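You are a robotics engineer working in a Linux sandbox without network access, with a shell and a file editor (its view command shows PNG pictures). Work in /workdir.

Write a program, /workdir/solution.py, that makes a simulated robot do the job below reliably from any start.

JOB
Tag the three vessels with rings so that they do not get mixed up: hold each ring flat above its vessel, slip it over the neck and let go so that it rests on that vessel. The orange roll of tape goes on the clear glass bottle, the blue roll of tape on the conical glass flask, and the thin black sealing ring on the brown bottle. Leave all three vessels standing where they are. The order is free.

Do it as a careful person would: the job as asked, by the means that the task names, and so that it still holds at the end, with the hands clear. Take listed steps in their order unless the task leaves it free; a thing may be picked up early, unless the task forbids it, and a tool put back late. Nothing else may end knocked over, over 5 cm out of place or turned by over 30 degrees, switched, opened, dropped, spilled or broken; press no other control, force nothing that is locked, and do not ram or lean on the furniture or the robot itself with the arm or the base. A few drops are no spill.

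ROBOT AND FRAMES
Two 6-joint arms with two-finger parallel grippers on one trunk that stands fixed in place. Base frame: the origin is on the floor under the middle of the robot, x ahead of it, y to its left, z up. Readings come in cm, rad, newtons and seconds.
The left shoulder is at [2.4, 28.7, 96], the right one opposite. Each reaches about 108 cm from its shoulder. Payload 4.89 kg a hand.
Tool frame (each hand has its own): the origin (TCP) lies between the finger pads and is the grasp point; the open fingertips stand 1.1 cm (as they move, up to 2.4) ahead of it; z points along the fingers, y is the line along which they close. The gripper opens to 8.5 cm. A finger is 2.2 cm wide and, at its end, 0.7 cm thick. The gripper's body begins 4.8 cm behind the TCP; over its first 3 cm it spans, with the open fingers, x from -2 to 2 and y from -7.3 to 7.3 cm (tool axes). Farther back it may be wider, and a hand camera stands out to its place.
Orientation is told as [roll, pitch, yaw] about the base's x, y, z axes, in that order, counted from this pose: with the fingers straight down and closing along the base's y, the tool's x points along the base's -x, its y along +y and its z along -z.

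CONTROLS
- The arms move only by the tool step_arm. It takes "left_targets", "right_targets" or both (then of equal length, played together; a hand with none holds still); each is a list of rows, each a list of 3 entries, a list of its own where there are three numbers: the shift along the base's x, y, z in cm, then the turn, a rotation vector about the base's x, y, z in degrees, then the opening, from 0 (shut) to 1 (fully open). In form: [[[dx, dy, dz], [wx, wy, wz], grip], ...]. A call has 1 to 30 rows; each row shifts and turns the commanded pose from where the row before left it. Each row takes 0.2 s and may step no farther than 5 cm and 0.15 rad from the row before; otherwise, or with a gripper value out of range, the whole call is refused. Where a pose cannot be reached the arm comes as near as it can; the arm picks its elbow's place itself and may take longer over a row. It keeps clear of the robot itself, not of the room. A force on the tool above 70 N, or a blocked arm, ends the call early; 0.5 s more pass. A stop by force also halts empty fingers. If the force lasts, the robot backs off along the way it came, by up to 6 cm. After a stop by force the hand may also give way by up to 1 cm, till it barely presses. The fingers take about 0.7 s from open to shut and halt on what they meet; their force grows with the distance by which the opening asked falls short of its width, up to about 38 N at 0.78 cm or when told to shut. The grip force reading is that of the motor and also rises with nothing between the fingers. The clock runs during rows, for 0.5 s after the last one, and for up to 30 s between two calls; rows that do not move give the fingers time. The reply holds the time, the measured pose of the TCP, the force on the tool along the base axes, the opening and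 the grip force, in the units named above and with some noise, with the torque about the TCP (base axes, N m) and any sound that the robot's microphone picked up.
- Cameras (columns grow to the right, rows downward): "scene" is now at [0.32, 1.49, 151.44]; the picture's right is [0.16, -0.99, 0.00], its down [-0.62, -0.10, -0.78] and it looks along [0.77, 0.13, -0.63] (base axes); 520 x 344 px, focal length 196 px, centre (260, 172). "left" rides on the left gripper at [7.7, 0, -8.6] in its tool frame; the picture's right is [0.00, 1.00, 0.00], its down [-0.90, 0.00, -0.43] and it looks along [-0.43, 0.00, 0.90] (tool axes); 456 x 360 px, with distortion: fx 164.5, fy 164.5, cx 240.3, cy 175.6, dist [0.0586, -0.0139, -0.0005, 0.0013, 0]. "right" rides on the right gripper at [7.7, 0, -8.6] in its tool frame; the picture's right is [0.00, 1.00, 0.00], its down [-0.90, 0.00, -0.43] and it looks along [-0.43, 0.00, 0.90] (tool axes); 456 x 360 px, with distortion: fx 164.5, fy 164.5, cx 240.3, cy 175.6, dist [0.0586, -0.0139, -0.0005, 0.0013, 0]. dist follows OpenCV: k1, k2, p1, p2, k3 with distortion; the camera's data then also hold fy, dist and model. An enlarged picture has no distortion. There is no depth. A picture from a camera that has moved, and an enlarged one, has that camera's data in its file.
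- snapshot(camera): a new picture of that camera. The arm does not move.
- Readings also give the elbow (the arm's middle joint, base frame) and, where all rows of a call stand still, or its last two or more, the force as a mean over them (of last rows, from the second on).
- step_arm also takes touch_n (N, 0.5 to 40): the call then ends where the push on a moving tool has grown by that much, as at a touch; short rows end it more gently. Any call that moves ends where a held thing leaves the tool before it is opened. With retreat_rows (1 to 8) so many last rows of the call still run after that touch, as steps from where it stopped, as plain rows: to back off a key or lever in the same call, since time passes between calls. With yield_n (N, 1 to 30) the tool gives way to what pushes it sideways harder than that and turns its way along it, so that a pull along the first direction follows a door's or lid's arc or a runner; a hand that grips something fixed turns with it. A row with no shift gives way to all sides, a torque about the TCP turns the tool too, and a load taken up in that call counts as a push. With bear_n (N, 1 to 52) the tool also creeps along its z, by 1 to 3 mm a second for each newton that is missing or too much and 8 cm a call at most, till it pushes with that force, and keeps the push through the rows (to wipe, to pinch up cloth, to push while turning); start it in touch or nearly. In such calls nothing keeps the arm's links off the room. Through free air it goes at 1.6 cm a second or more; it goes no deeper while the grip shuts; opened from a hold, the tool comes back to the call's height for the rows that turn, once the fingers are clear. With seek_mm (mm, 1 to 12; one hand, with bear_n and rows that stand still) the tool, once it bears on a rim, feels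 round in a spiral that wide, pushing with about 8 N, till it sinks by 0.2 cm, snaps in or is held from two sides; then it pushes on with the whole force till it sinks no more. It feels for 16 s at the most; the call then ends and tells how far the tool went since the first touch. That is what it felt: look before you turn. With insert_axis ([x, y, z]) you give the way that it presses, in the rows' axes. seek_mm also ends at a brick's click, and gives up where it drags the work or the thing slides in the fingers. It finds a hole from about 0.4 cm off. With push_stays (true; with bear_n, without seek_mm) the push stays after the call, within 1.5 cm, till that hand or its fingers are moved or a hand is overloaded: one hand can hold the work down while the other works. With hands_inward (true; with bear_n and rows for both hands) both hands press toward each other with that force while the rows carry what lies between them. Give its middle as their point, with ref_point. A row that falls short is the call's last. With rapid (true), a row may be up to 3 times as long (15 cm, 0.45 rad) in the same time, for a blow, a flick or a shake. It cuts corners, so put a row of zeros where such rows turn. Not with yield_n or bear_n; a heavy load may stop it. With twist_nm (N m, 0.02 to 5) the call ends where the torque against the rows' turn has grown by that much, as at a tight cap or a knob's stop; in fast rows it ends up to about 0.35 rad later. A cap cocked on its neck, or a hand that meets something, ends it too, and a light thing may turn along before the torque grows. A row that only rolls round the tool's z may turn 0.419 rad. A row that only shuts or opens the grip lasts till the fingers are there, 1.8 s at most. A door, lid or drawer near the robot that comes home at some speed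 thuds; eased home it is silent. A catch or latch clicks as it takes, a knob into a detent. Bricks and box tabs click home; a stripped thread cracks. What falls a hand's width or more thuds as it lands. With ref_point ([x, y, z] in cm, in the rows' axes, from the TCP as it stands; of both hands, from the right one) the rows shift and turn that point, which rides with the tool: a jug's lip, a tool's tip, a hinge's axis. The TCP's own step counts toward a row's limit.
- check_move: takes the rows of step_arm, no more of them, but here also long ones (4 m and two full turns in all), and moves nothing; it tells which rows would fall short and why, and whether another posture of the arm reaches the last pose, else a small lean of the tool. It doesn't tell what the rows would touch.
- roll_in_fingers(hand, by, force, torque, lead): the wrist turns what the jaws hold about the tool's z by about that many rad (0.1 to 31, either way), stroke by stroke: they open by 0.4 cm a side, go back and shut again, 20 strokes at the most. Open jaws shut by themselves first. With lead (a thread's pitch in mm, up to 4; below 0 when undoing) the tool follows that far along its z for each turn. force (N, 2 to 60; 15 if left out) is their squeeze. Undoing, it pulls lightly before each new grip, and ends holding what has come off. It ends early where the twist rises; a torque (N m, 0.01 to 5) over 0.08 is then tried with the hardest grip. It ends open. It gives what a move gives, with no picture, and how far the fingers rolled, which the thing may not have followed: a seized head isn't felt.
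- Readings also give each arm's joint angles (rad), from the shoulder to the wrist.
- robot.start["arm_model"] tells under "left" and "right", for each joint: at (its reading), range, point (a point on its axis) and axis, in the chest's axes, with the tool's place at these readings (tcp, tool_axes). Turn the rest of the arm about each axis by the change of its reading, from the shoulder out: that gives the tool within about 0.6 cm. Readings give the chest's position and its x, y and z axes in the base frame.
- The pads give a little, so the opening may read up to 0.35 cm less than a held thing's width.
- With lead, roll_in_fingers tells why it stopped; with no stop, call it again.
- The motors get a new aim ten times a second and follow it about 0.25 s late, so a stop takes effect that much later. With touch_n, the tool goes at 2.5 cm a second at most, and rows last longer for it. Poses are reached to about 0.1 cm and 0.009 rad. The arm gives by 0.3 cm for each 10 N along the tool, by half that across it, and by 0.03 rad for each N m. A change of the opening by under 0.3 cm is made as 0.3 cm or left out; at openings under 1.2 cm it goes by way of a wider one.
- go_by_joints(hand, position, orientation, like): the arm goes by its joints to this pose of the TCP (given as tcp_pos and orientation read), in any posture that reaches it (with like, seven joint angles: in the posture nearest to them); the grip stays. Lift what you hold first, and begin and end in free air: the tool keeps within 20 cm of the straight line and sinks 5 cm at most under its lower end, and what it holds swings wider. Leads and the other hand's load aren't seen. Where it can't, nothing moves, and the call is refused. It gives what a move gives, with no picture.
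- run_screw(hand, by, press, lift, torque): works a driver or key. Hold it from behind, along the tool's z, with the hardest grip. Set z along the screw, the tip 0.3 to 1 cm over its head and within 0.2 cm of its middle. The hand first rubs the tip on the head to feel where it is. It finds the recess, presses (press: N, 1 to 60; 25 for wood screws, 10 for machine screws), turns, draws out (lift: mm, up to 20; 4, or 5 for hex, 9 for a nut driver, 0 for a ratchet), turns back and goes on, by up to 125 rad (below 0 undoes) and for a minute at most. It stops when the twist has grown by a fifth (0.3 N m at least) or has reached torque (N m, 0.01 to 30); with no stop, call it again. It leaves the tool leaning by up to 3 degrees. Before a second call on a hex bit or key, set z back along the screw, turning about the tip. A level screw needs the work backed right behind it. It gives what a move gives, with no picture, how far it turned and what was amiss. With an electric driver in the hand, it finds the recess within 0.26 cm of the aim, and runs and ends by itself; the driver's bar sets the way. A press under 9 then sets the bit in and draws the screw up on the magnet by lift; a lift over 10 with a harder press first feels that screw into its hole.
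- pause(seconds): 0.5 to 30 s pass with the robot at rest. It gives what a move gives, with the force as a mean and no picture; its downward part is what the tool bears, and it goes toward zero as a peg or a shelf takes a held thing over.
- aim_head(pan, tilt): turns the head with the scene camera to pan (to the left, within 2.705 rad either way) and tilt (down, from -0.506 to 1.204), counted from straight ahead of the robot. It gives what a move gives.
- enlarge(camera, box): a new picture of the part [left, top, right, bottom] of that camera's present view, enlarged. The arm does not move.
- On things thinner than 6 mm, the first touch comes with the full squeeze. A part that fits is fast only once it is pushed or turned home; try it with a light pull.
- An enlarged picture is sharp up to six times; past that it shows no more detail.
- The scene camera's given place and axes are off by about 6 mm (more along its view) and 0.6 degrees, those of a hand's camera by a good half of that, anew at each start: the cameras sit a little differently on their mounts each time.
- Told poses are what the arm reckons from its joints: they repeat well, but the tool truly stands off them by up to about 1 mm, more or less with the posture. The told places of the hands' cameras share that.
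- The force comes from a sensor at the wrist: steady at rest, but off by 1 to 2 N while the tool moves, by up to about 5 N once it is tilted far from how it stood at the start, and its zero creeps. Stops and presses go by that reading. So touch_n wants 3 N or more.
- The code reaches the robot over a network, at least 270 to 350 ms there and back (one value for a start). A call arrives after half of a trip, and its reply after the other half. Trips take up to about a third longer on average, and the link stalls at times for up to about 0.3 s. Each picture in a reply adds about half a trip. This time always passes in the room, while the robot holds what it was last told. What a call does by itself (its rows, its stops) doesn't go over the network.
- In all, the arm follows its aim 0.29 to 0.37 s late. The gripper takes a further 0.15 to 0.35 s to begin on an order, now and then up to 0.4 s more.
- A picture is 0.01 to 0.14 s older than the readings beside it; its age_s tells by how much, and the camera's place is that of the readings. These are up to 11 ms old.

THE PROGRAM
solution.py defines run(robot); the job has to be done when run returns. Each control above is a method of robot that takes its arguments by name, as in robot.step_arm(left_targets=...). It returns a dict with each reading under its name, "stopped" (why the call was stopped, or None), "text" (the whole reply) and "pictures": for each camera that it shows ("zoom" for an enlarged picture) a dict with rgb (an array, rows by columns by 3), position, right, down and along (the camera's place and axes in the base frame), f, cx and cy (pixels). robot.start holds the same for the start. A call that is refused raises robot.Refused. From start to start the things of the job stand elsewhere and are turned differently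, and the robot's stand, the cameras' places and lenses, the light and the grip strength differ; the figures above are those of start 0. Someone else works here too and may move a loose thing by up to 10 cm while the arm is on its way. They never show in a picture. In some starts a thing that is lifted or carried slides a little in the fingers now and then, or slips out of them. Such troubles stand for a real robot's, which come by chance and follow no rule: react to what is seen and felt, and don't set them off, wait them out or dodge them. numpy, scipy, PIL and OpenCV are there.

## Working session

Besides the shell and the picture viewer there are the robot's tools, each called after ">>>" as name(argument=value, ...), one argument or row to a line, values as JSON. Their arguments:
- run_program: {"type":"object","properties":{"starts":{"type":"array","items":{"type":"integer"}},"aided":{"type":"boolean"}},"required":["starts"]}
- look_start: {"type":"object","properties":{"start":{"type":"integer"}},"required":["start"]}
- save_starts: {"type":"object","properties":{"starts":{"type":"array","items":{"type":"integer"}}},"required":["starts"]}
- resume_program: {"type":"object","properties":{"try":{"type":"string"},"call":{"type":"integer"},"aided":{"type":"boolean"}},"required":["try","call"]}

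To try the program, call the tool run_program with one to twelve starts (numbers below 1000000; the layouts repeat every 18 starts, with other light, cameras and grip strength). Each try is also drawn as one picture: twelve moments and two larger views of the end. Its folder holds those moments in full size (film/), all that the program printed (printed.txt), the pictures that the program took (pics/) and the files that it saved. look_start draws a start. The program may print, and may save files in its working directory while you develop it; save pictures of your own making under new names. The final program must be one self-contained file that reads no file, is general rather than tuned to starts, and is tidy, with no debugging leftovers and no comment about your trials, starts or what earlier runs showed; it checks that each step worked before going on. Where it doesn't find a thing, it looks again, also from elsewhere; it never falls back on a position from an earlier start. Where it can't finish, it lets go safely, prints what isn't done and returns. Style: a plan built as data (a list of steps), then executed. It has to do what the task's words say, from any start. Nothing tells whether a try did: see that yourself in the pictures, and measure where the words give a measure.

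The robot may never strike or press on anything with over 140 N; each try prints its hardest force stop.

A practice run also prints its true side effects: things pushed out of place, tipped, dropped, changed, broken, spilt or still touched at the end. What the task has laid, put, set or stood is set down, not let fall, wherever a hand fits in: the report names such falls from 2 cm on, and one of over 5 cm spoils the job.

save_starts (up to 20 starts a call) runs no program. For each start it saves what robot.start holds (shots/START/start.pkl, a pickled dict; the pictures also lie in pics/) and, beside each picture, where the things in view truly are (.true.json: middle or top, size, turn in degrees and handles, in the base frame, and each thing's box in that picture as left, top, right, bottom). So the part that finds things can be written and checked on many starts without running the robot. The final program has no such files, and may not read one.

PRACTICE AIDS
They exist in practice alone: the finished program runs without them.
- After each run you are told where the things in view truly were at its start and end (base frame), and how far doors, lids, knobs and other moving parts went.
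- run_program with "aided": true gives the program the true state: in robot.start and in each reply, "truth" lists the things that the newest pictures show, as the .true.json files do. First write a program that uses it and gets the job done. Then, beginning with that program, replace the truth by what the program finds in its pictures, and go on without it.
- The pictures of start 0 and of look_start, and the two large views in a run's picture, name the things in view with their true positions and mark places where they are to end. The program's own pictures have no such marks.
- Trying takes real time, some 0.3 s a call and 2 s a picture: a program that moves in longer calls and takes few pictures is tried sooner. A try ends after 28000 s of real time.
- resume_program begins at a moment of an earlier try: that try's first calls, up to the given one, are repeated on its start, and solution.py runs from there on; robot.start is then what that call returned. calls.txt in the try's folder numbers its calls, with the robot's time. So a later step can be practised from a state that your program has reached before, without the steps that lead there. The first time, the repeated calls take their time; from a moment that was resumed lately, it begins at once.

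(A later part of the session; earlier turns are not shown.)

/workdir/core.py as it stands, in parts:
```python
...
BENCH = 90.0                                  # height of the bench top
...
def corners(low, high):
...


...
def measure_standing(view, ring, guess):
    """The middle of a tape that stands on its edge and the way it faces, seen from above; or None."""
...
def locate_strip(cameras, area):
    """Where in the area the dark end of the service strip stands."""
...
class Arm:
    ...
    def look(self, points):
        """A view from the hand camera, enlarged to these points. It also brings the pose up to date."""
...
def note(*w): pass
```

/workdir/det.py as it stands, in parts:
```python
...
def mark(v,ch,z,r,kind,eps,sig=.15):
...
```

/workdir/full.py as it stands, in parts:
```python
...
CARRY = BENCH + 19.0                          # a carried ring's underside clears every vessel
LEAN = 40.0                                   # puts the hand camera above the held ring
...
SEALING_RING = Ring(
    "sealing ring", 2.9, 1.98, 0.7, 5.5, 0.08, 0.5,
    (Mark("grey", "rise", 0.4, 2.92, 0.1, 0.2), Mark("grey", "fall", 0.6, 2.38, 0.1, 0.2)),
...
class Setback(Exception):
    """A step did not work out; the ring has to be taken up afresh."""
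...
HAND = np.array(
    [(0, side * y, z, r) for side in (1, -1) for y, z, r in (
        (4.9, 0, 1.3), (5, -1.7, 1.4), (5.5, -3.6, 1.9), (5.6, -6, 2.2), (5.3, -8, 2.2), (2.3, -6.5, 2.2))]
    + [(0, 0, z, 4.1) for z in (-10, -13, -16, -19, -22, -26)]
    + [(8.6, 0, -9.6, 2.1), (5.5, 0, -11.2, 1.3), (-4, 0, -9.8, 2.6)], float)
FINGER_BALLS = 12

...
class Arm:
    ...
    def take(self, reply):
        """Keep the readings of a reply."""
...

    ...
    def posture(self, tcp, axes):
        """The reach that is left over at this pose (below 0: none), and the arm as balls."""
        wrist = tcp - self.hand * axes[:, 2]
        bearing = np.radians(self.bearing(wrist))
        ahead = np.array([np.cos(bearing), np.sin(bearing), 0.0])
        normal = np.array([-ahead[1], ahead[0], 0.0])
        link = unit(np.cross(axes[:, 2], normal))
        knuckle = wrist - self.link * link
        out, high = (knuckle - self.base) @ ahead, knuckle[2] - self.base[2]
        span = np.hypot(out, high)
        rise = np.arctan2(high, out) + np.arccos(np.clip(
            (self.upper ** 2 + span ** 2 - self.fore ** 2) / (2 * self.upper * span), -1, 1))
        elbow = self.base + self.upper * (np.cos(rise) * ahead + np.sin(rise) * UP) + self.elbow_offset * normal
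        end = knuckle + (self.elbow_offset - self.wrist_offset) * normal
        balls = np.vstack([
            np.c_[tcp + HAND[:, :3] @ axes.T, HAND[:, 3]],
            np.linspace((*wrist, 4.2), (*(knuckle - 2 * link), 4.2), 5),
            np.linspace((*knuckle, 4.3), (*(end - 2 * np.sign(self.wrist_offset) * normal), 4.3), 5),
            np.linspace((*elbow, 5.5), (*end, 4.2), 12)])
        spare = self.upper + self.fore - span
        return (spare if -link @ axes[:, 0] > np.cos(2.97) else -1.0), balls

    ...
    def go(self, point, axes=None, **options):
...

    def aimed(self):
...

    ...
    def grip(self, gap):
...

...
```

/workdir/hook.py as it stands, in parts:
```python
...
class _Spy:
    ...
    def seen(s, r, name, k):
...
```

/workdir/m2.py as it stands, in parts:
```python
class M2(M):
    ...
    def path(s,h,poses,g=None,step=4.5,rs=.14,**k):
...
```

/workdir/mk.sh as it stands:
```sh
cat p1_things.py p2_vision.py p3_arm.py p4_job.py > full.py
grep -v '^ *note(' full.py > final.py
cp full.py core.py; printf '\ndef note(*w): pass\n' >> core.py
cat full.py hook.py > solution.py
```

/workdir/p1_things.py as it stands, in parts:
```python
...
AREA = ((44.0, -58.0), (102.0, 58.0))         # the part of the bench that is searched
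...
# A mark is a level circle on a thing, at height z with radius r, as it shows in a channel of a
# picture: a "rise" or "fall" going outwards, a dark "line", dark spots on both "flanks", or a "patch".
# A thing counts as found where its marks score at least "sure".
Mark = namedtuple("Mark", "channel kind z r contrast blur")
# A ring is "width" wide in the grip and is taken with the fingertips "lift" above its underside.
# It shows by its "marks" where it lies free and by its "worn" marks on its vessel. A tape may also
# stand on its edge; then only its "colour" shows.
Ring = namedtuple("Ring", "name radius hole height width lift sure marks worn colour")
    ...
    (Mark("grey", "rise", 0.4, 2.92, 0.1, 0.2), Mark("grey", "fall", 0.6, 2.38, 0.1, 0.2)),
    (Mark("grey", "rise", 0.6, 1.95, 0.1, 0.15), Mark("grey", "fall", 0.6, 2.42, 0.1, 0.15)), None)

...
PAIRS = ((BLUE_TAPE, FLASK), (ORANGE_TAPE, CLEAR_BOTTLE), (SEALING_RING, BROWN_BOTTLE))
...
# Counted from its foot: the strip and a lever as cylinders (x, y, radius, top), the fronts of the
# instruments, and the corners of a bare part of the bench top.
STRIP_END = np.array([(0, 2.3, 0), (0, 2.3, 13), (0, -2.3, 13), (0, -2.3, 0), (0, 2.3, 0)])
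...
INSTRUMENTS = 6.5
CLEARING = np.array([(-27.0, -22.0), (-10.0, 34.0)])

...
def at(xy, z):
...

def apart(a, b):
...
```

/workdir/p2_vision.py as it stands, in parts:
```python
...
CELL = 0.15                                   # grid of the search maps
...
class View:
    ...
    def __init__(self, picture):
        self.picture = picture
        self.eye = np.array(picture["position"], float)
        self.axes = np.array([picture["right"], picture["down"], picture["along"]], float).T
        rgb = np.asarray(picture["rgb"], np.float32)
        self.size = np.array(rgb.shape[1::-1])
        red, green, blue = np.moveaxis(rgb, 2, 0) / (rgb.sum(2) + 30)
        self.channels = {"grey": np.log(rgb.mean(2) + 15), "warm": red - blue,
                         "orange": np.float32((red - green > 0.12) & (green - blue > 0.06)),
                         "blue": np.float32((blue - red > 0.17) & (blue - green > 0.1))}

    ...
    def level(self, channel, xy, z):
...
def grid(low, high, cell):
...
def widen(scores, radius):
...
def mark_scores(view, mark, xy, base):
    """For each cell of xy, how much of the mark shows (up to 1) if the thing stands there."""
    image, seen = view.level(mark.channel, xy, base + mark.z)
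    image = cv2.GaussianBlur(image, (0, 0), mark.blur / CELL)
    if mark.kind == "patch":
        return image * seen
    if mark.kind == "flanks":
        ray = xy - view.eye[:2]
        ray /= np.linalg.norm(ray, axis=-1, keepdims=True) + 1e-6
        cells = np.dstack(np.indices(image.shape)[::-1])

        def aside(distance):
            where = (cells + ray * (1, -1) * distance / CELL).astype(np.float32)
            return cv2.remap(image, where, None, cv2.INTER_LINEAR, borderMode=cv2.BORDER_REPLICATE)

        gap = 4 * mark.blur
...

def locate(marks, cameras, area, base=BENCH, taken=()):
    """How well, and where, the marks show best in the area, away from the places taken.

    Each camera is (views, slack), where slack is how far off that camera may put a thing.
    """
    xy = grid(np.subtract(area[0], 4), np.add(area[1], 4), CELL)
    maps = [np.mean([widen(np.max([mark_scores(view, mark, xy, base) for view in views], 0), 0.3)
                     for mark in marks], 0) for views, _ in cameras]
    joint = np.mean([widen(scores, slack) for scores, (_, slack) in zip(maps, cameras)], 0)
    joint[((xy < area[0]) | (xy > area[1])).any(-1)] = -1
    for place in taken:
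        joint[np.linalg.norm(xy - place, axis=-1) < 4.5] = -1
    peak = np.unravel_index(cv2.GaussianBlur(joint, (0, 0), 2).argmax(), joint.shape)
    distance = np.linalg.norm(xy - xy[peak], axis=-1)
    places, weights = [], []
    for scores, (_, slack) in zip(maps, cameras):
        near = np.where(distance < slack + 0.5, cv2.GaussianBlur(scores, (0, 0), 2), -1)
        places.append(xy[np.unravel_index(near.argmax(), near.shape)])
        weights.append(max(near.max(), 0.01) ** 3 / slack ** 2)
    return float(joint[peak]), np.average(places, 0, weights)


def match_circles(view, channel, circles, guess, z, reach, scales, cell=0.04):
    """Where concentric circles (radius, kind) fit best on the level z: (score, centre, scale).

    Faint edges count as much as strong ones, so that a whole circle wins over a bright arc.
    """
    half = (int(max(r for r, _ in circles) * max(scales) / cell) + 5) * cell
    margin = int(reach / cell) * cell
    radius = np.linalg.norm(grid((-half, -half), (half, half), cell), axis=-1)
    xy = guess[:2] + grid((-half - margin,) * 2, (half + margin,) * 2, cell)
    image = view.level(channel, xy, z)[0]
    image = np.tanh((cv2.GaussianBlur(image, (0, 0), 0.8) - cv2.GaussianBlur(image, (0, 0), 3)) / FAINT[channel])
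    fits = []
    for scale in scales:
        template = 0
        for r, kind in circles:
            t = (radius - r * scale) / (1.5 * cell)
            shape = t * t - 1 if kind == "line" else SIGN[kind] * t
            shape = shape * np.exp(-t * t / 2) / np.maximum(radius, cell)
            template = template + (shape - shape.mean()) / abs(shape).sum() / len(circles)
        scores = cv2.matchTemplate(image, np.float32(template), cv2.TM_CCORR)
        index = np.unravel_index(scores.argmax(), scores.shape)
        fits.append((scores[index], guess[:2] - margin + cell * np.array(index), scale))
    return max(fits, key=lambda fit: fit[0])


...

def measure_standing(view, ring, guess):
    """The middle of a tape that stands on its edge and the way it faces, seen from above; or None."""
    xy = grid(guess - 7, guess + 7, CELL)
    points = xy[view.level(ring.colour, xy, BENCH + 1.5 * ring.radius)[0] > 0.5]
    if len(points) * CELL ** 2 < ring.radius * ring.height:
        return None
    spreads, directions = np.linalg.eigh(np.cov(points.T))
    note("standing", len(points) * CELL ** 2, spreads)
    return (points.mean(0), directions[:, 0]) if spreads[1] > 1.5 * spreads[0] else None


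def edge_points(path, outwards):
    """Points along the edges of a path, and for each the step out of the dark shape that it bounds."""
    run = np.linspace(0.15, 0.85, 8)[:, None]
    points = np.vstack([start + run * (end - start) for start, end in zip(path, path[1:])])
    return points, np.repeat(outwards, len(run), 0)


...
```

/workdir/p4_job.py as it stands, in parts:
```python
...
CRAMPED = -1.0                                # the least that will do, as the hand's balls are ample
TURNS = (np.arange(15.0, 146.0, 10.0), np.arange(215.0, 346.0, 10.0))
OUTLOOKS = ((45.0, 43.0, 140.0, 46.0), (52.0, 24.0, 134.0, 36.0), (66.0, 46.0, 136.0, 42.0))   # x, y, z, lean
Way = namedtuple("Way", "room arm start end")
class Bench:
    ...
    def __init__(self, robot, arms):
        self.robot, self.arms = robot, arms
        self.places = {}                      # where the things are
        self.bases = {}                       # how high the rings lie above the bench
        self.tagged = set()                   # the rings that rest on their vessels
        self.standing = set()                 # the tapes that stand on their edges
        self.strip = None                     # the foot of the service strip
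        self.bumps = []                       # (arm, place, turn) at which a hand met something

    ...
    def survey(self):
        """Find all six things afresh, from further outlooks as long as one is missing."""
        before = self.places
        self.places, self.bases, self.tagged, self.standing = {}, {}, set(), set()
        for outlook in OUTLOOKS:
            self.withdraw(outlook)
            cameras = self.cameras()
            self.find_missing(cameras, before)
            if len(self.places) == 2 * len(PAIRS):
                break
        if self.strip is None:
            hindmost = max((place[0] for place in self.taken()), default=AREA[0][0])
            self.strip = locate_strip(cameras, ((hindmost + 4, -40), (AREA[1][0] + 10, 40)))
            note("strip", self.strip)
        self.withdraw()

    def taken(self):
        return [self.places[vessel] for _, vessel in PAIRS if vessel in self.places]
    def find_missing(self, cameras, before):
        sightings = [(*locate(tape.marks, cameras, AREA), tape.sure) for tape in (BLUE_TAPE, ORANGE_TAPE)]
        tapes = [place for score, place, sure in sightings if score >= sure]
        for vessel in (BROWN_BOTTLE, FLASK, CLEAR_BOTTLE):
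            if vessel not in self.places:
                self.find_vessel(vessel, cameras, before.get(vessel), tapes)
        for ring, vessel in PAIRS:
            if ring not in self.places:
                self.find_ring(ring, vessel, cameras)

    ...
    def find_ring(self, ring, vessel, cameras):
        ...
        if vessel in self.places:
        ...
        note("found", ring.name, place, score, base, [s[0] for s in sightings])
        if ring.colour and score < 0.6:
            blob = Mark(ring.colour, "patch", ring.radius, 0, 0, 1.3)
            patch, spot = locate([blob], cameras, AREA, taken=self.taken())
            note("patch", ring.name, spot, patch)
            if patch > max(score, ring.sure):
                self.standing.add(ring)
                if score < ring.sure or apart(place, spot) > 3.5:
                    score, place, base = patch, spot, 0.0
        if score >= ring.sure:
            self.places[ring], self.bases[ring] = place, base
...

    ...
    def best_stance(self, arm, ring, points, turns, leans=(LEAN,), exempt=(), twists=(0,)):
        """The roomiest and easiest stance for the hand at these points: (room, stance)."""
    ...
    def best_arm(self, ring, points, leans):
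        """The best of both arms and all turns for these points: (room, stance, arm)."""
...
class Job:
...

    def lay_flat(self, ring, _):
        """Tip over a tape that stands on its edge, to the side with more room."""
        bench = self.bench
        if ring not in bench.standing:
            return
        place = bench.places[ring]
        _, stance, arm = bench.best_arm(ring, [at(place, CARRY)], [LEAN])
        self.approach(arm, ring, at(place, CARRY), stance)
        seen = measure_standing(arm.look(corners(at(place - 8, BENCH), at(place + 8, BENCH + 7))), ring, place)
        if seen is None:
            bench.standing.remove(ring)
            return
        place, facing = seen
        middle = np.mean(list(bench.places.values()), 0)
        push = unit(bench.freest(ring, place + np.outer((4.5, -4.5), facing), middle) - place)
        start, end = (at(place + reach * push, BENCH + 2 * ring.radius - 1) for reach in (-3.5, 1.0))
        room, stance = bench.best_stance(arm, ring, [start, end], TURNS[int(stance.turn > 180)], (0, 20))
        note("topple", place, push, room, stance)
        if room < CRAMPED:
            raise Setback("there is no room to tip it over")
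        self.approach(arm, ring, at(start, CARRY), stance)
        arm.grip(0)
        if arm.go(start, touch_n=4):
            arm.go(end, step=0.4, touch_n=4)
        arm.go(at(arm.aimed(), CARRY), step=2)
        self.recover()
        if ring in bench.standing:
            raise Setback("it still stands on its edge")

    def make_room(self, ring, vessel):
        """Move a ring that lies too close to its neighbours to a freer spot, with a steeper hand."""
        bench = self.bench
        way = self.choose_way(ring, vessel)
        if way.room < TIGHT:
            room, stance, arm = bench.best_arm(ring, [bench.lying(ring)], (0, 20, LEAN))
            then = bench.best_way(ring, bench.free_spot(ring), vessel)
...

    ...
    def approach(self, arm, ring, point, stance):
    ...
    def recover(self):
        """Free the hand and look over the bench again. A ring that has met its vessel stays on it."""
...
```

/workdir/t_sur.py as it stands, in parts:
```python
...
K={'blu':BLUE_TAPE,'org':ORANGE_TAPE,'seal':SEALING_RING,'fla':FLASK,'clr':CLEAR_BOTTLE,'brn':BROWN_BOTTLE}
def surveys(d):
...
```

```bash
cd /workdir && python3 - <<'E'
def sub(f,a,b):
    s=open(f).read(); assert s.count(a)==1,(f,a,s.count(a)); open(f,'w').write(s.replace(a,b))
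sub('p1_things.py','''Mark("grey", "fall", 0.6, 2.42, 0.1, 0.15)), None)''','''Mark("grey", "fall", 0.6, 2.42, 0.1, 0.15)), "black")''')
sub('p2_vision.py','''        self.channels = {"grey": np.log(rgb.mean(2) + 15), "warm": red - blue,
''','''        grey = np.log(rgb.mean(2) + 15)
        self.channels = {"grey": grey, "warm": red - blue,
                         "black": np.float32(grey < np.percentile(grey, 75) - 0.7),
''')
sub('p2_vision.py','''    if mark.kind == "flanks":
''','''    if mark.kind == "speck":
        scores = np.zeros_like(image)
        for box in ndimage.find_objects(ndimage.label(image > 0.4)[0]):
            if seen[box].all() and 1.3 < max(image[box].shape) * CELL / mark.r < 3.6:
                scores[tuple((side.start + side.stop) // 2 for side in box)] = 1
        return widen(scores, 0.6)
    if mark.kind == "flanks":
''')
E
sh mk.sh; cat > t_speck.py <<'E'
from t_sur import *
import glob,os
for d in sys.argv[1:]:
  if not os.path.exists(d+'/pics.pkl'): continue
  for t,cams,T in surveys(d):
    taken=[np.array(T[k][:2]) for k in('fla','clr','brn') if k in T]; o=[]
    for k in('blu','org','seal'):
        r=K[k]
        if k not in T: continue
        st=60<T[k][4]<120; flat=T[k][2]<92 and not st
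        if flat: continue
        sc,p=locate([Mark(r.colour,'speck',r.radius,r.radius,0,.15)],cams,AREA,taken=taken)
        if st or sc>.4:
            pa,q=locate([Mark(r.colour,'patch',r.radius,0,0,1.3)],cams,AREA,taken=taken)
            print(d[5:],t,k,'STANDING' if st else 'z%.0f'%T[k][2],'speck %.2f err %.1f'%(sc,apart(p,T[k])),p.round(),'patch %.2f err %.1f'%(pa,apart(q,T[k])),flush=True)
E
(timeout 560 python3 t_speck.py runs/029* runs/019* runs/022* > /tmp/a & timeout 560 python3 t_speck.py runs/020* runs/023* runs/026* > /tmp/b; wait); cat /tmp/a /tmp/b
```

```text
029_start55 177.6 seal z102 speck 1.00 err 13.4 [64. 21.] patch 0.77 err 5.0
029_start55 283.6 seal z102 speck 0.67 err 26.7 [58. -4.] patch 0.77 err 5.0
029_start55 359.0 seal z102 speck 0.67 err 33.8 [ 89. -16.] patch 0.77 err 5.0
029_start56 331.7 seal z102 speck 0.67 err 45.6 [ 87. -11.] patch 0.72 err 35.3
029_start56 402.9 seal z102 speck 0.67 err 45.8 [ 87. -11.] patch 0.72 err 35.2
029_start61 243.9 seal STANDING speck 1.00 err 11.6 [ 89. -13.] patch 0.70 err 41.2
029_start61 257.8 seal STANDING speck 1.00 err 10.8 [ 89. -14.] patch 0.82 err 40.7
029_start61 272.1 seal STANDING speck 1.00 err 60.2 [96. 35.] patch 0.75 err 36.1
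029_start62 190.4 seal z102 speck 1.00 err 20.8 [60. -8.] patch 0.72 err 21.3
029_start62 283.1 seal z102 speck 0.67 err 46.0 [98. 40.] patch 0.73 err 21.2
029_start69 322.7 seal z102 speck 0.67 err 33.8 [99. 40.] patch 0.76 err 5.2
029_start87 292.9 seal z102 speck 0.67 err 20.2 [89. -6.] patch 0.75 err 5.1
029_start87 364.7 seal z102 speck 0.67 err 24.4 [ 88. -11.] patch 0.75 err 5.1
019_start36 167.6 seal z102 speck 1.00 err 24.7 [89. -5.] patch 0.69 err 27.0
019_start36 256.3 seal z102 speck 0.67 err 26.9 [ 77. -13.] patch 0.69 err 27.2
019_start37 248.4 seal z102 speck 1.00 err 33.3 [ 90. -15.] patch 0.76 err 20.2
019_start38 216.2 seal z102 speck 1.00 err 13.3 [64. 14.] patch 0.72 err 35.0
019_start38 308.0 seal z102 speck 0.67 err 43.9 [89. -8.] patch 0.72 err 34.8
019_start39 329.1 blu STANDING speck 1.00 err 0.3 [62. 17.] patch 0.67 err 1.1
019_start39 344.5 blu STANDING speck 0.67 err 0.2 [62. 17.] patch 0.66 err 1.2
019_start39 356.0 blu STANDING speck 1.00 err 0.2 [62. 17.] patch 0.81 err 0.5
019_start39 429.8 blu STANDING speck 1.00 err 0.3 [62. 17.] patch 0.68 err 1.1
019_start39 429.8 seal z102 speck 1.00 err 26.9 [97. 35.] patch 0.74 err 4.9
019_start39 443.8 blu STANDING speck 0.67 err 0.2 [62. 17.] patch 0.64 err 1.3
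019_start39 443.8 seal z102 speck 1.00 err 41.8 [ 89. -14.] patch 0.92 err 4.6
019_start39 455.2 blu STANDING speck 1.00 err 0.1 [62. 17.] patch 0.81 err 0.5
019_start39 455.2 seal z102 speck 1.00 err 12.7 [62. 17.] patch 0.80 err 3.8
019_start40 216.7 seal z102 speck 1.00 err 15.6 [89. -4.] patch 0.83 err 4.0
019_start40 273.7 seal z102 speck 1.00 err 18.0 [78. 24.] patch 0.83 err 4.0
019_start40 367.5 seal z102 speck 0.67 err 14.8 [89. -3.] patch 0.83 err 4.0
019_start41 259.9 seal z102 speck 1.00 err 20.2 [ 89. -10.] patch 0.75 err 5.1
019_start44 300.3 seal z102 speck 0.67 err 35.0 [89. -9.] patch 0.66 err 4.6
019_start51 247.9 seal z102 speck 0.67 err 14.7 [78. 26.] patch 0.79 err 4.8
019_start51 342.5 seal z102 speck 0.67 err 25.4 [ 88. -12.] patch 0.79 err 4.8
022_start39 501.8 seal z102 speck 0.67 err 40.7 [ 89. -13.] patch 0.74 err 5.0
023_start42 281.6 seal z102 speck 0.67 err 23.2 [ 88. -12.] patch 0.78 err 4.0
023_start43 236.5 seal z102 speck 0.67 err 23.0 [97. 17.] patch 0.84 err 4.0
023_start45 294.6 seal z102 speck 1.00 err 24.8 [97. 21.] patch 0.76 err 5.4
023_start46 338.4 seal z102 speck 0.67 err 41.6 [96. 31.] patch 0.73 err 3.7
023_start47 301.9 seal z102 speck 1.00 err 24.9 [68. 14.] patch 0.80 err 5.0
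023_start47 392.5 seal z102 speck 0.67 err 47.7 [103.  40.] patch 0.79 err 5.0
023_start48 263.9 seal z102 speck 1.00 err 38.9 [94. -9.] patch 0.86 err 4.9
023_start49 251.1 seal z102 speck 1.00 err 35.1 [98. 36.] patch 0.78 err 4.5
023_start50 242.6 seal z102 speck 1.00 err 28.1 [ 89. -15.] patch 0.76 err 4.3
023_start52 272.2 seal z102 speck 0.67 err 26.5 [ 88. -12.] patch 0.82 err 4.7
026_start54 219.7 seal z102 speck 1.00 err 42.6 [99. 47.] patch 0.78 err 4.8
026_start56 281.1 seal z102 speck 0.67 err 45.9 [ 87. -11.] patch 0.73 err 4.7
026_start56 409.7 seal z102 speck 1.00 err 36.2 [97. 40.] patch 0.73 err 4.7
026_start58 245.1 seal z102 speck 1.00 err 45.2 [98. 46.] patch 0.84 err 4.7
026_start61 318.8 seal z102 speck 0.67 err 32.2 [ 88. -16.] patch 0.71 err 30.4
026_start61 332.5 seal z102 speck 1.00 err 30.6 [ 89. -14.] patch 0.78 err 4.3
026_start61 347.3 seal z102 speck 0.67 err 65.2 [ 96. -49.] patch 0.73 err 3.8
026_start62 223.2 seal z102 speck 1.00 err 15.2 [59. -3.] patch 0.72 err 20.8
026_start62 292.4 seal z102 speck 1.00 err 17.2 [58. -5.] patch 0.72 err 20.8
026_start62 363.4 seal z102 speck 0.67 err 45.9 [98. 40.] patch 0.72 err 21.1
026_start69 356.3 seal z102 speck 0.67 err 34.6 [98. 41.] patch 0.75 err 5.1
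026_start87 393.4 seal z102 speck 0.67 err 24.4 [ 88. -11.] patch 0.77 err 5.0
026_start87 415.3 seal z102 speck 0.67 err 24.4 [ 88. -11.] patch 0.77 err 5.0
026_start87 438.8 seal z102 speck 0.67 err 24.5 [ 88. -11.] patch 0.77 err 5.0
026_start87 462.3 seal z102 speck 0.67 err 24.4 [ 88. -11.] patch 0.77 err 5.0
026_start87 483.9 seal z102 speck 0.67 err 24.6 [ 88. -11.] patch 0.77 err 5.0
026_start87 505.6 seal z102 speck 0.67 err 24.6 [ 88. -11.] patch 0.76 err 5.0
```

```bash
cd /workdir && python3 - <<'E'
def sub(f,a,b):
    s=open(f).read(); assert s.count(a)==1,(f,a,s.count(a)); open(f,'w').write(s.replace(a,b))
f='p2_vision.py'
s=open(f).read()
i=s.index('    if mark.kind == "patch":'); j=s.index('    if mark.kind == "flanks":'); s=s[:i]+s[j:]
i=s.index('def locate(marks'); j=s.index('def match_circles')
s=s[:i]+'''def edgewise_scores(view, ring, xy, directions):
    """For each direction and cell of xy, how much shows of a ring that stands there along it."""
    rim, size = ring.radius - ring.height / 3, int(6 * ring.height / CELL)
    scores = 0
    for angle in np.radians(np.arange(-75, 90, 30)):
        image, seen = view.level(ring.colour, xy, BENCH + ring.radius + rim * np.sin(angle))
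        image = (image - cv2.blur(image, (size, size))) * seen
        shifts = np.rint(rim * np.cos(angle) * directions / CELL).astype(int)
        scores += np.array([np.roll(image, shift, (0, 1)) + np.roll(image, -shift, (0, 1)) for shift in shifts])
    return scores / 12


def search_grid(area):
    return grid(np.subtract(area[0], 4), np.add(area[1], 4), CELL)


def best_place(maps, cameras, area, taken):
    """How well, and where in the area, the cameras' score maps agree, away from the places taken.

    Each camera is (views, slack), where slack is how far off that camera may put a thing.
    """
    xy = search_grid(area)
    joint = np.mean([widen(scores, slack) for scores, (_, slack) in zip(maps, cameras)], 0)
    joint[((xy < area[0]) | (xy > area[1])).any(-1)] = -1
    for place in taken:
        joint[np.linalg.norm(xy - place, axis=-1) < 4.5] = -1
    peak = np.unravel_index(cv2.GaussianBlur(joint, (0, 0), 2).argmax(), joint.shape)
    distance = np.linalg.norm(xy - xy[peak], axis=-1)
    places, weights = [], []
    for scores, (_, slack) in zip(maps, cameras):
        near = np.where(distance < slack + 0.5, cv2.GaussianBlur(scores, (0, 0), 2), -1)
        places.append(xy[np.unravel_index(near.argmax(), near.shape)])
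        weights.append(max(near.max(), 0.01) ** 3 / slack ** 2)
    return float(joint[peak]), np.average(places, 0, weights)


def locate(marks, cameras, area, base=BENCH, taken=()):
    """How well, and where, the marks show best in the area."""
    xy = search_grid(area)
    maps = [np.mean([widen(np.max([mark_scores(view, mark, xy, base) for view in views], 0), 0.3)
                     for mark in marks], 0) for views, _ in cameras]
    return best_place(maps, cameras, area, taken)


def locate_edgewise(ring, cameras, area, taken=()):
    """How well, and where, a ring shows standing on its edge, and which way it faces."""
    xy, turns = search_grid(area), np.radians(np.arange(0, 180, 12))
    directions = np.c_[np.cos(turns), np.sin(turns)]
    maps = [np.max([edgewise_scores(view, ring, xy, directions) for view in views], 0) for views, _ in cameras]
    return max(((*best_place(layer, cameras, area, taken), np.array([-y, x]))
                for (x, y), *layer in zip(directions, *maps)), key=lambda sighting: sighting[0])


'''+s[j:]
i=s.index('def measure_standing'); j=s.index('def edge_points'); s=s[:i]+s[j:]
open(f,'w').write(s)
E
sh mk.sh; cat > t_speck.py <<'E'
from t_sur import *
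import glob,os,time
for d in sys.argv[1:]:
  if not os.path.exists(d+'/pics.pkl'): continue
  S=list(surveys(d)); o=[]
  for n,(t,cams,T) in enumerate(S):
    taken=[np.array(T[k][:2]) for k in('fla','clr','brn') if k in T]
    for k in('blu','org','seal'):
        r=K[k]
        if k not in T: continue
        st=60<T[k][4]<120
        if not st and not(n==len(S)-1 or n==0 and k!='org'): continue
        t0=time.time(); sc,p,f=locate_edgewise(r,cams,AREA,taken=taken)
        if st: print(d[5:],t,k,'STANDING','%.2f err %.1f'%(sc,apart(p,T[k])),np.degrees(np.arctan2(f[1],f[0])).round(),'%.1fs'%(time.time()-t0),flush=True)
        else: o.append('%s%s %.2f'%(k[0],'F' if T[k][2]<92 else 'V',sc)+('(%d,%d)'%tuple(p) if sc>.4 else ''))
  print(d[5:],*o,flush=True)
E
(timeout 560 python3 t_speck.py runs/029* runs/019_start39 runs/022* runs/019_start4* > /tmp/a & timeout 560 python3 t_speck.py  runs/023* > /tmp/b; wait); cat /tmp/a /tmp/b
```

```text
029_start55 bF 0.68(58,25) sF 0.52(51,-4) bV 0.30 oV 0.27 sV 0.47(52,-12)
029_start56 bF 0.70(63,10) sF 0.54(52,13) bV 0.31 oV 0.28 sV 0.54(52,13)
029_start61 243.9 seal STANDING 0.53 err 0.5 -126.0 2.0s
029_start61 257.8 seal STANDING 0.46 err 60.3 174.0 1.9s
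029_start61 272.1 seal STANDING 0.64 err 0.4 -126.0 1.9s
029_start61 bF 0.73(57,9) sF 0.56(52,11) bV 0.28 oV 0.27
029_start62 bF 0.57(64,23) sF 0.52(52,1) bV 0.34 oV 0.27 sV 0.51(51,-11)
029_start69 bF 0.71(76,20) sF 0.55(52,11) bV 0.34 oV 0.26 sV 0.52(51,-11)
029_start87 bF 0.70(76,21) sF 0.55(52,10) bV 0.34 oV 0.27 sV 0.51(51,-11)
019_start39 329.1 blu STANDING 0.83 err 0.7 -138.0 1.9s
019_start39 344.5 blu STANDING 0.86 err 0.3 -126.0 1.9s
019_start39 356.0 blu STANDING 0.80 err 0.4 -126.0 1.8s
019_start39 429.8 blu STANDING 0.84 err 0.5 -138.0 2.0s
019_start39 443.8 blu STANDING 0.86 err 0.3 -126.0 2.1s
019_start39 455.2 blu STANDING 0.81 err 0.5 -126.0 2.0s
019_start39 bF 0.69(61,18) sF 0.51(51,-14) oV 0.26 sV 0.45(61,15)
022_start39 bV 0.30 oV 0.26 sV 0.51(51,-13)
019_start40 bF 0.69(77,20) sF 0.53(52,15) bV 0.34 oV 0.27 sV 0.53(52,15)
019_start41 bF 0.69(60,3) sF 0.54(52,-21) bV 0.33 oV 0.26 sV 0.52(51,-12)
019_start44 bF 0.57(66,24) sF 0.52(51,-10) bV 0.25 oV 0.34 sV 0.49(96,39)
023_start42 bF 0.71(59,14) sF 0.56(52,12) bV 0.37 oV 0.28 sV 0.52(51,-11)
023_start43 bF 0.58(57,7) sF 0.59(52,9) bV 0.41(67,-23) oV 0.30 sV 0.50(52,8)
023_start45 bF 0.68(60,30) sF 0.51(51,-12) bV 0.35 oV 0.27 sV 0.50(51,-12)
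023_start46 bF 0.65(79,21) sF 0.55(52,16) bV 0.35 oV 0.26 sV 0.55(52,15)
023_start47 bF 0.72(67,11) sF 0.50(54,-11) bV 0.33 oV 0.26 sV 0.50(54,-12)
023_start48 bF 0.71(78,17) sF 0.51(54,-12) bV 0.31 oV 0.30 sV 0.50(54,-12)
023_start49 bF 0.69(71,17) sF 0.53(52,-25) bV 0.30 oV 0.26 sV 0.50(51,-12)
023_start50 bF 0.68(75,8) sF 0.55(51,-13) bV 0.37 oV 0.26 sV 0.50(51,-12)
023_start52 bF 0.62(63,14) sF 0.51(51,-12) bV 0.35 oV 0.27 sV 0.51(51,-11)
023_start53 bF 0.61(61,23) sF 0.53(52,15) bV 0.29 oV 0.27 sF 0.38
```

```bash
cd /workdir && python3 - <<'E'
def sub(f,a,b):
    s=open(f).read(); assert s.count(a)==1,(f,a,s.count(a)); open(f,'w').write(s.replace(a,b))
f='p4_job.py'
sub(f,'''            cameras = self.cameras()
            self.find_missing(cameras, before)
            if len(self.places) == 2 * len(PAIRS):
                break
        if self.strip is None:
            hindmost = max((place[0] for place in self.taken()), default=AREA[0][0])
            self.strip = locate_strip(cameras, ((hindmost + 4, -40), (AREA[1][0] + 10, 40)))
            note("strip", self.strip)
''','''            self.find_missing(self.cameras(), before)
            if len(self.places) == 2 * len(PAIRS):
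                break
''')
sub(f,'''        for ring, vessel in PAIRS:
            if ring not in self.places:
''','''        if self.strip is None:
            hindmost = max((place[0] for place in self.taken()), default=AREA[0][0])
            self.strip = locate_strip(cameras, ((hindmost + 4, -40), (AREA[1][0] + 10, 40)))
            note("strip", self.strip)
        for ring, vessel in PAIRS:
            if ring not in self.places:
''')
sub(f,'''        if ring.colour and score < 0.6:
            blob = Mark(ring.colour, "patch", ring.radius, 0, 0, 1.3)
            patch, spot = locate([blob], cameras, AREA, taken=self.taken())
            note("patch", ring.name, spot, patch)
            if patch > max(score, ring.sure):
                self.standing.add(ring)
                if score < ring.sure or apart(place, spot) > 3.5:
                    score, place, base = patch, spot, 0.0
''','''        if score < 0.6 and (base == 0 or score < ring.sure):
            edgewise, spot, _ = locate_edgewise(ring, cameras, self.strip + BENCH_TOP, self.taken())
            note("edgewise", ring.name, spot, edgewise)
            if edgewise > max(score, ring.sure):
                self.standing.add(ring)
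                if score < ring.sure or apart(place, spot) > 3.5:
                    score, place, base = edgewise, spot, 0.0
''')
sub(f,'''        seen = measure_standing(arm.look(corners(at(place - 8, BENCH), at(place + 8, BENCH + 7))), ring, place)
        if seen is None:
            bench.standing.remove(ring)
            return
        place, facing = seen
''','''        view = arm.look(corners(at(place - 8, BENCH), at(place + 8, BENCH + 7)))
        cameras, near = [([view], 0.3)], (place - 3, place + 3)
        edgewise, place, facing = locate_edgewise(ring, cameras, near)
        note("close", edgewise, place, facing, locate(ring.marks, cameras, near))
        if edgewise < max(locate(ring.marks, cameras, near)[0], 0.4):
            bench.standing.remove(ring)
            return
''')
sub(f,'"""Tip over a tape that','"""Tip over a ring that')
sub(f,'# the tapes that stand','# the rings that stand')
sub('p1_things.py','''instruments, and the corners of a bare part of the bench top.''','''instruments, and the corners of the bench top before them and of a bare part of it.''')
sub('p1_things.py','''CLEARING = np''','''BENCH_TOP = np.array([(-33.0, -48.0), (4.5, 56.0)])
CLEARING = np''')
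sub('p1_things.py','''"worn" marks on its vessel. A tape may also
# stand on its edge; then only its "colour" shows.''','''"worn" marks on its vessel. Where it
# stands on its edge, it shows by its "colour".''')
sub('p1_things.py','''a dark "line", dark spots on both "flanks", or a "patch".''','''a dark "line", or dark spots on both "flanks".''')
E
sh mk.sh; sed -i 's/locate_edgewise(r,cams,AREA,taken=taken)/locate_edgewise(r,cams,locate_strip(cams,((max(p[0] for p in taken)+4,-40),(112,40)))+BENCH_TOP,taken=taken)/; s/if not st and not(n==len(S)-1 or n==0 and k!=.org.): continue/if not st and k!="seal": continue/' t_speck.py
(timeout 560 python3 t_speck.py runs/029* runs/019_start39 runs/019_start4* > /tmp/a & timeout 560 python3 t_speck.py  runs/023* > /tmp/b; wait); cat /tmp/a /tmp/b; grep -h "found" runs/029*/log.txt runs/023*/log.txt | grep "tape\|ring" | awk '{n=$4; sub(/.*\] /,""); print n, ($2>0?"V":"F"), $1}' | sort | awk '{k=$1" "$2; c[k]++; if(c[k]<=6) v[k]=v[k]" "$3} END{for(k in v) print k, c[k], v[k]}'; cat e_resume.py
```

```text
029_start55 sF 0.41(77,-18) sF 0.40 sF 0.39 sV 0.36 sV 0.36 sV 0.35
029_start56 sF 0.41(59,-14) sF 0.42(58,-15) sF 0.41(59,-15) sF 0.45(59,-14) sF 0.44(58,-15) sF 0.44(59,-14) sV 0.35 sV 0.34
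029_start61 243.9 seal STANDING 0.54 err 0.6 -126.0 1.3s
029_start61 257.8 seal STANDING 0.45 err 0.2 -126.0 2.9s
029_start61 272.1 seal STANDING 0.66 err 0.5 -126.0 2.8s
029_start61 sF 0.39 sF 0.44(64,-24) sF 0.42(64,-24)
029_start62 sF 0.46(59,-14) sF 0.45(60,-14) sF 0.48(59,-14) sV 0.40 sV 0.32
029_start69 sF 0.37 sF 0.39 sF 0.40 sF 0.41(60,-8) sV 0.33
029_start87 sF 0.38 sF 0.38 sF 0.37 sF 0.41(61,-6) sV 0.37 sV 0.36
019_start39 329.1 blu STANDING 0.83 err 0.6 -138.0 1.7s
019_start39 344.5 blu STANDING 0.86 err 0.4 -126.0 1.5s
019_start39 356.0 blu STANDING 0.80 err 0.3 -126.0 1.8s
019_start39 429.8 blu STANDING 0.84 err 0.6 -138.0 1.5s
019_start39 443.8 blu STANDING 0.86 err 0.3 -114.0 1.6s
019_start39 455.2 blu STANDING 0.81 err 0.3 -102.0 1.6s
019_start39 sF 0.45(61,11) sF 0.41(67,-29) sF 0.39 sF 0.35 sF 0.50(61,16) sF 0.44(61,16) sF 0.47(61,15) sF 0.50(61,16) sF 0.45(61,16) sF 0.47(61,15) sV 0.48(61,16) sV 0.44(61,16) sV 0.46(61,16)
019_start40 sF 0.41(58,-5) sF 0.40 sF 0.39 sV 0.35 sV 0.37 sV 0.36
019_start41 sF 0.43(57,-22) sF 0.45(57,-22) sF 0.45(57,-22) sV 0.36
019_start44 sF 0.45(59,-14) sF 0.43(59,-13) sF 0.44(59,-14) sF 0.45(59,-14) sF 0.44(59,-14) sV 0.32 sV 0.35
023_start42 sF 0.34 sF 0.35 sF 0.35 sV 0.32
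023_start43 sF 0.34 sF 0.37 sF 0.37 sV 0.34
023_start45 sF 0.48(59,-20) sF 0.49(59,-20) sF 0.50(59,-20) sV 0.36
023_start46 sF 0.47(80,0) sF 0.47(78,-4) sF 0.48(80,0) sF 0.38 sF 0.38 sV 0.30
023_start47 sF 0.41(72,-3) sF 0.41(72,-1) sF 0.39 sF 0.38 sF 0.39 sV 0.39 sV 0.33
023_start48 sF 0.37 sF 0.40 sF 0.39 sV 0.32
023_start49 sF 0.34 sF 0.34 sF 0.34 sV 0.33
023_start50 sF 0.39 sF 0.40 sF 0.38 sV 0.38
023_start52 sF 0.47(60,-18) sF 0.45(60,-18) sF 0.44(60,-18) sV 0.29
023_start53 sF 0.39 sF 0.41(58,-18) sF 0.40(58,-18) sF 0.35 sF 0.37 sF 0.32 sF 0.35 sF 0.39 sF 0.31
orange F 50  0.61 0.65 0.65 0.66 0.70 0.71
orange V 30  0.62 0.64 0.64 0.66 0.66 0.66
blue F 30  0.53 0.57 0.57 0.57 0.60 0.61
sealing F 64  0.25 0.26 0.27 0.27 0.27 0.30
blue V 50  0.60 0.62 0.62 0.63 0.63 0.63
sealing V 22  0.52 0.58 0.59 0.59 0.60 0.61

_init=Arm.__init__
def _init2(self,robot,side):
    now=robot.start; robot.start=pickle.load(open('/workdir/shots/%d/start.pkl'%START,'rb')); _init(self,robot,side); robot.start=now
    self.take(now); self.aim=tcp,axes=self.tcp,self.axes
    heading=np.degrees(np.arctan2(axes[0,1],-axes[1,1]))
    self.stance=Stance((heading-self.bearing(tcp-self.hand*axes[:,2]))%360,np.degrees(np.arcsin(axes[2,0])))
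Arm.__init__=_init2
```

>>> save_starts(
  starts=[61],
)

```text
shots/61: start.pkl, pics/000_scene.true.json, pics/000_right.true.json, pics/000_left.true.json
```

```bash
cd /workdir && sed -i 's/"sealing ring", 2.9, 1.98, 0.7, 5.5, 0.08, 0.5,/"sealing ring", 2.9, 1.98, 0.7, 5.5, 0.08, 0.45,/' p1_things.py && sh mk.sh && (cat full.py hook.py; echo START=61; cat e_resume.py) > solution.py; sed -n 118,124p runs/029_start61/calls.txt | cut -c1-150
```

```text
118 232.1 s step_arm
119 233.5 s pause
120 235.6 s step_arm
121 237.4 s step_arm
122 242.4 s step_arm
123 243.9 s aim_head
124 244.2 s snapshot
```

>>> resume_program(
  try="029_start61",
  call=121,
  aided=true,
)

```text
start 61: the program ran to its end; ended at 551 s after 128 calls; force stops 0; side effects: seal n2 tipped; seal n2 was dropped, not set down; picture: runs/031_start61/film.png
truly, at the start (base frame, cm): polyimide tape middle [81.0, -11.7, 90.9], turned -77.0 degrees; di water bottle middle [78.0, -24.1, 98.4], turned 66.0 degrees; blue cleanroom tape middle [59.0, 10.2, 90.9], turned -18.0 degrees; conical flask middle [62.6, -17.0, 97.2], turned -94.0 degrees; vacuum centring ring middle [66.2, -26.8, 90.3], turned -82.0 degrees; anisole bottle middle [73.9, 12.7, 97.2], turned 153.0 degrees
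truly, at the end (base frame, cm): polyimide tape middle [78.0, -24.0, 104.2], turned -45.0 degrees; di water bottle middle [78.0, -24.1, 98.4], turned 66.0 degrees; blue cleanroom tape middle [62.7, -17.0, 100.8], turned -41.0 degrees; conical flask middle [62.6, -17.0, 97.2], turned -86.0 degrees; vacuum centring ring middle [86.6, -24.5, 92.6], turned 142.0 degrees; anisole bottle middle [73.9, 12.7, 97.2], turned 153.0 degrees
truly, parts that move: bonder logbook cover turns from 0 (shut) to 175 (open) degrees: -0 at the start, -0 to -0 on the way, -0 at the end; wire bonder bond lever turns from 0 (shut) to 50 (open) degrees: -0 at the start, -0 to -0 on the way, -0 at the end; wire bonder clamp turns from 0 (shut) to 60 (open) degrees: 0 at the start, 0 to 0 on the way, 0 at the end; microscope objective turret turns from 0 (shut) to 240 (open) degrees: 0 at the start, 0 to 0 on the way, 0 at the end
Setback with the sealing ring: there is no room to tip it over.
Setback with the sealing ring: there is no room to tip it over.
Setback with the sealing ring: there is no room to tip it over.
Setback with the sealing ring: there is no room to tip it over.
Setback with the sealing ring: there is no room to tip it over.
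Setback with the sealing ring: there is no room to tip it over.
Setback with the sealing ring: there is no room to tip it over.
Not done: the sealing ring is not on the brown bottle.
```

```bash
cd /workdir && grep " N " runs/031_start61/log.txt | head -22 | cut -c1-200
```

```text
 243.9 N found brown bottle [73.60 13.30] 0.63
 243.9 N found conical flask [62.52 -16.80] 0.69
 243.9 N found clear bottle [78.64 -23.96] 0.36
 243.9 N strip [89.64 -15.00]
 243.9 N found blue tape [62.48 -16.57] 0.77 9.90 (0.20 0.77 0.35)
 243.9 N found orange tape [77.81 -23.42] 0.73 13.20 (0.20 0.73 0.29)
 243.9 N found sealing ring [99.92 -43.79] 0.28 0.00 (0.28 0.20 0.18)
 243.9 N edgewise sealing ring [86.52 -24.09] 0.50
 270.6 N close 0.86 [86.72 -24.19] [-0.59 -0.81] (0.25 [84.62 -25.54])
 270.6 N topple [86.72 -24.19] [0.59 0.81] -3.03 (305.00 20)
 270.6 N SETBACK sealing ring there is no room to tip it over
 290.9 N found brown bottle [73.55 13.35] 0.62
 290.9 N found conical flask [62.52 -16.82] 0.70
 290.9 N found clear bottle [78.57 -23.81] 0.38
 290.9 N found blue tape [62.48 -16.52] 0.77 9.90 (0.19 0.77 0.36)
 290.9 N found orange tape [77.76 -23.42] 0.73 13.20 (0.20 0.73 0.29)
 290.9 N found sealing ring [99.78 -43.71] 0.28 0.00 (0.28 0.19 0.18)
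 290.9 N edgewise sealing ring [86.48 -24.09] 0.55
 313.8 N close 0.86 [86.83 -24.19] [-0.59 -0.81] (0.25 [84.58 -25.54])
 313.8 N topple [86.83 -24.19] [0.59 0.81] -3.03 (305.00 20)
 313.8 N SETBACK sealing ring there is no room to tip it over
 333.2 N found brown bottle [73.65 13.39] 0.63
```

```bash
cd /workdir && python3 - <<'E'
def sub(f,a,b):
    s=open(f).read(); assert s.count(a)==1,(f,a,s.count(a)); open(f,'w').write(s.replace(a,b))
f='p4_job.py'
s=open(f).read(); i=s.index('    def lay_flat'); j=s.index('    def make_room')
s=s[:i]+'''    def lay_flat(self, ring, _):
        """Tip over a ring that stands on its edge, to the side where it is easier to take."""
        bench = self.bench
        if ring not in bench.standing:
            return
        place = bench.places[ring]
        _, stance, arm = bench.best_arm(ring, [at(place, CARRY)], [LEAN])
        self.approach(arm, ring, at(place, CARRY), stance)
        view = arm.look(corners(at(place - 8, BENCH), at(place + 8, BENCH + 7)))
        cameras, near = [([view], 0.3)], (place - 3, place + 3)
        edgewise, place, facing = locate_edgewise(ring, cameras, near)
        note("close", edgewise, place, facing, locate(ring.marks, cameras, near))
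        if edgewise < max(locate(ring.marks, cameras, near)[0], 0.4):
            bench.standing.remove(ring)
            return
        landings = {side: bench.best_arm(ring, [at(place + side * ring.radius * facing, BENCH)], LEANS)[0]
                    for side in (1, -1)}
        arm.grip(0)
        for side in sorted(landings, key=landings.get, reverse=True):
            start, end = (at(place + side * reach * facing, BENCH + 2 * ring.radius - 1) for reach in (-3.5, 1.0))
            room, stance = bench.best_stance(arm, ring, [start, end], np.concatenate(TURNS), (0, 20))
            note("topple", place, side, landings[side], room, stance)
            if room > CRAMPED:
                break
        else:
            raise Setback("there is no room to tip it over")
        self.approach(arm, ring, at(start, CARRY), stance)
        if arm.go(start, touch_n=4):
            arm.go(end, step=0.4, touch_n=4)
        arm.go(at(arm.aimed(), CARRY), step=2)
        self.recover()
        if ring in bench.standing:
            raise Setback("it still stands on its edge")

'''+s[j:]
open(f,'w').write(s)
sub(f,'(0, 20, LEAN))','LEANS)')
sub(f,'OUTLOOKS = ','LEANS = (0.0, 20.0, LEAN)\nOUTLOOKS = ')
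sub('p3_arm.py','''        balls = np.vstack([
            np.c_[tcp + HAND[:, :3] @ axes.T, HAND[:, 3]],''','''        hand = HAND if self.opening else SHUT_HAND
        balls = np.vstack([
            np.c_[tcp + hand[:, :3] @ axes.T, hand[:, 3]],''')
sub('p3_arm.py','FINGER_BALLS = 12','SHUT_HAND = HAND * (1, 0.4, 1, 1)\nFINGER_BALLS = 12')
E
sh mk.sh && (cat full.py hook.py; echo START=61; cat e_resume.py) > solution.py
```

```text
(no output)
```

>>> resume_program(
  try="029_start61",
  call=121,
  aided=true,
)

```text
start 61: the program ran to its end; ended at 494 s after 137 calls; force stops 0; side effects: seal n2 tipped; seal n2 was dropped, not set down; picture: runs/032_start61/film.png
truly, at the start (base frame, cm): polyimide tape middle [81.0, -11.7, 90.9], turned -77.0 degrees; di water bottle middle [78.0, -24.1, 98.4], turned 66.0 degrees; blue cleanroom tape middle [59.0, 10.2, 90.9], turned -18.0 degrees; conical flask middle [62.6, -17.0, 97.2], turned -94.0 degrees; vacuum centring ring middle [66.2, -26.8, 90.3], turned -82.0 degrees; anisole bottle middle [73.9, 12.7, 97.2], turned 153.0 degrees
truly, at the end (base frame, cm): polyimide tape middle [76.6, -23.9, 104.1], turned -55.0 degrees; di water bottle middle [76.9, -23.9, 98.4], turned 60.0 degrees; blue cleanroom tape middle [62.7, -17.0, 100.8], turned -41.0 degrees; conical flask middle [62.6, -17.0, 97.2], turned -86.0 degrees; vacuum centring ring middle [85.0, -26.6, 90.3], turned -157.0 degrees; anisole bottle middle [73.9, 12.7, 97.2], turned 153.0 degrees
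truly, parts that move: bonder logbook cover turns from 0 (shut) to 175 (open) degrees: -0 at the start, -0 to -0 on the way, -0 at the end; wire bonder bond lever turns from 0 (shut) to 50 (open) degrees: -0 at the start, -0 to -0 on the way, -0 at the end; wire bonder clamp turns from 0 (shut) to 60 (open) degrees: 0 at the start, 0 to 0 on the way, 0 at the end; microscope objective turret turns from 0 (shut) to 240 (open) degrees: 0 at the start, 0 to 0 on the way, 0 at the end
Setback with the sealing ring: it still stands on its edge.
Setback with the sealing ring: there is no room for the hand.
Setback with the sealing ring: there is no room for the hand.
Setback with the sealing ring: there is no room for the hand.
Setback with the sealing ring: the hand met something on its way down.
Setback with the sealing ring: there is no room for the hand.
Setback with the sealing ring: there is no room for the hand.
Not done: the sealing ring is not on the brown bottle.
```

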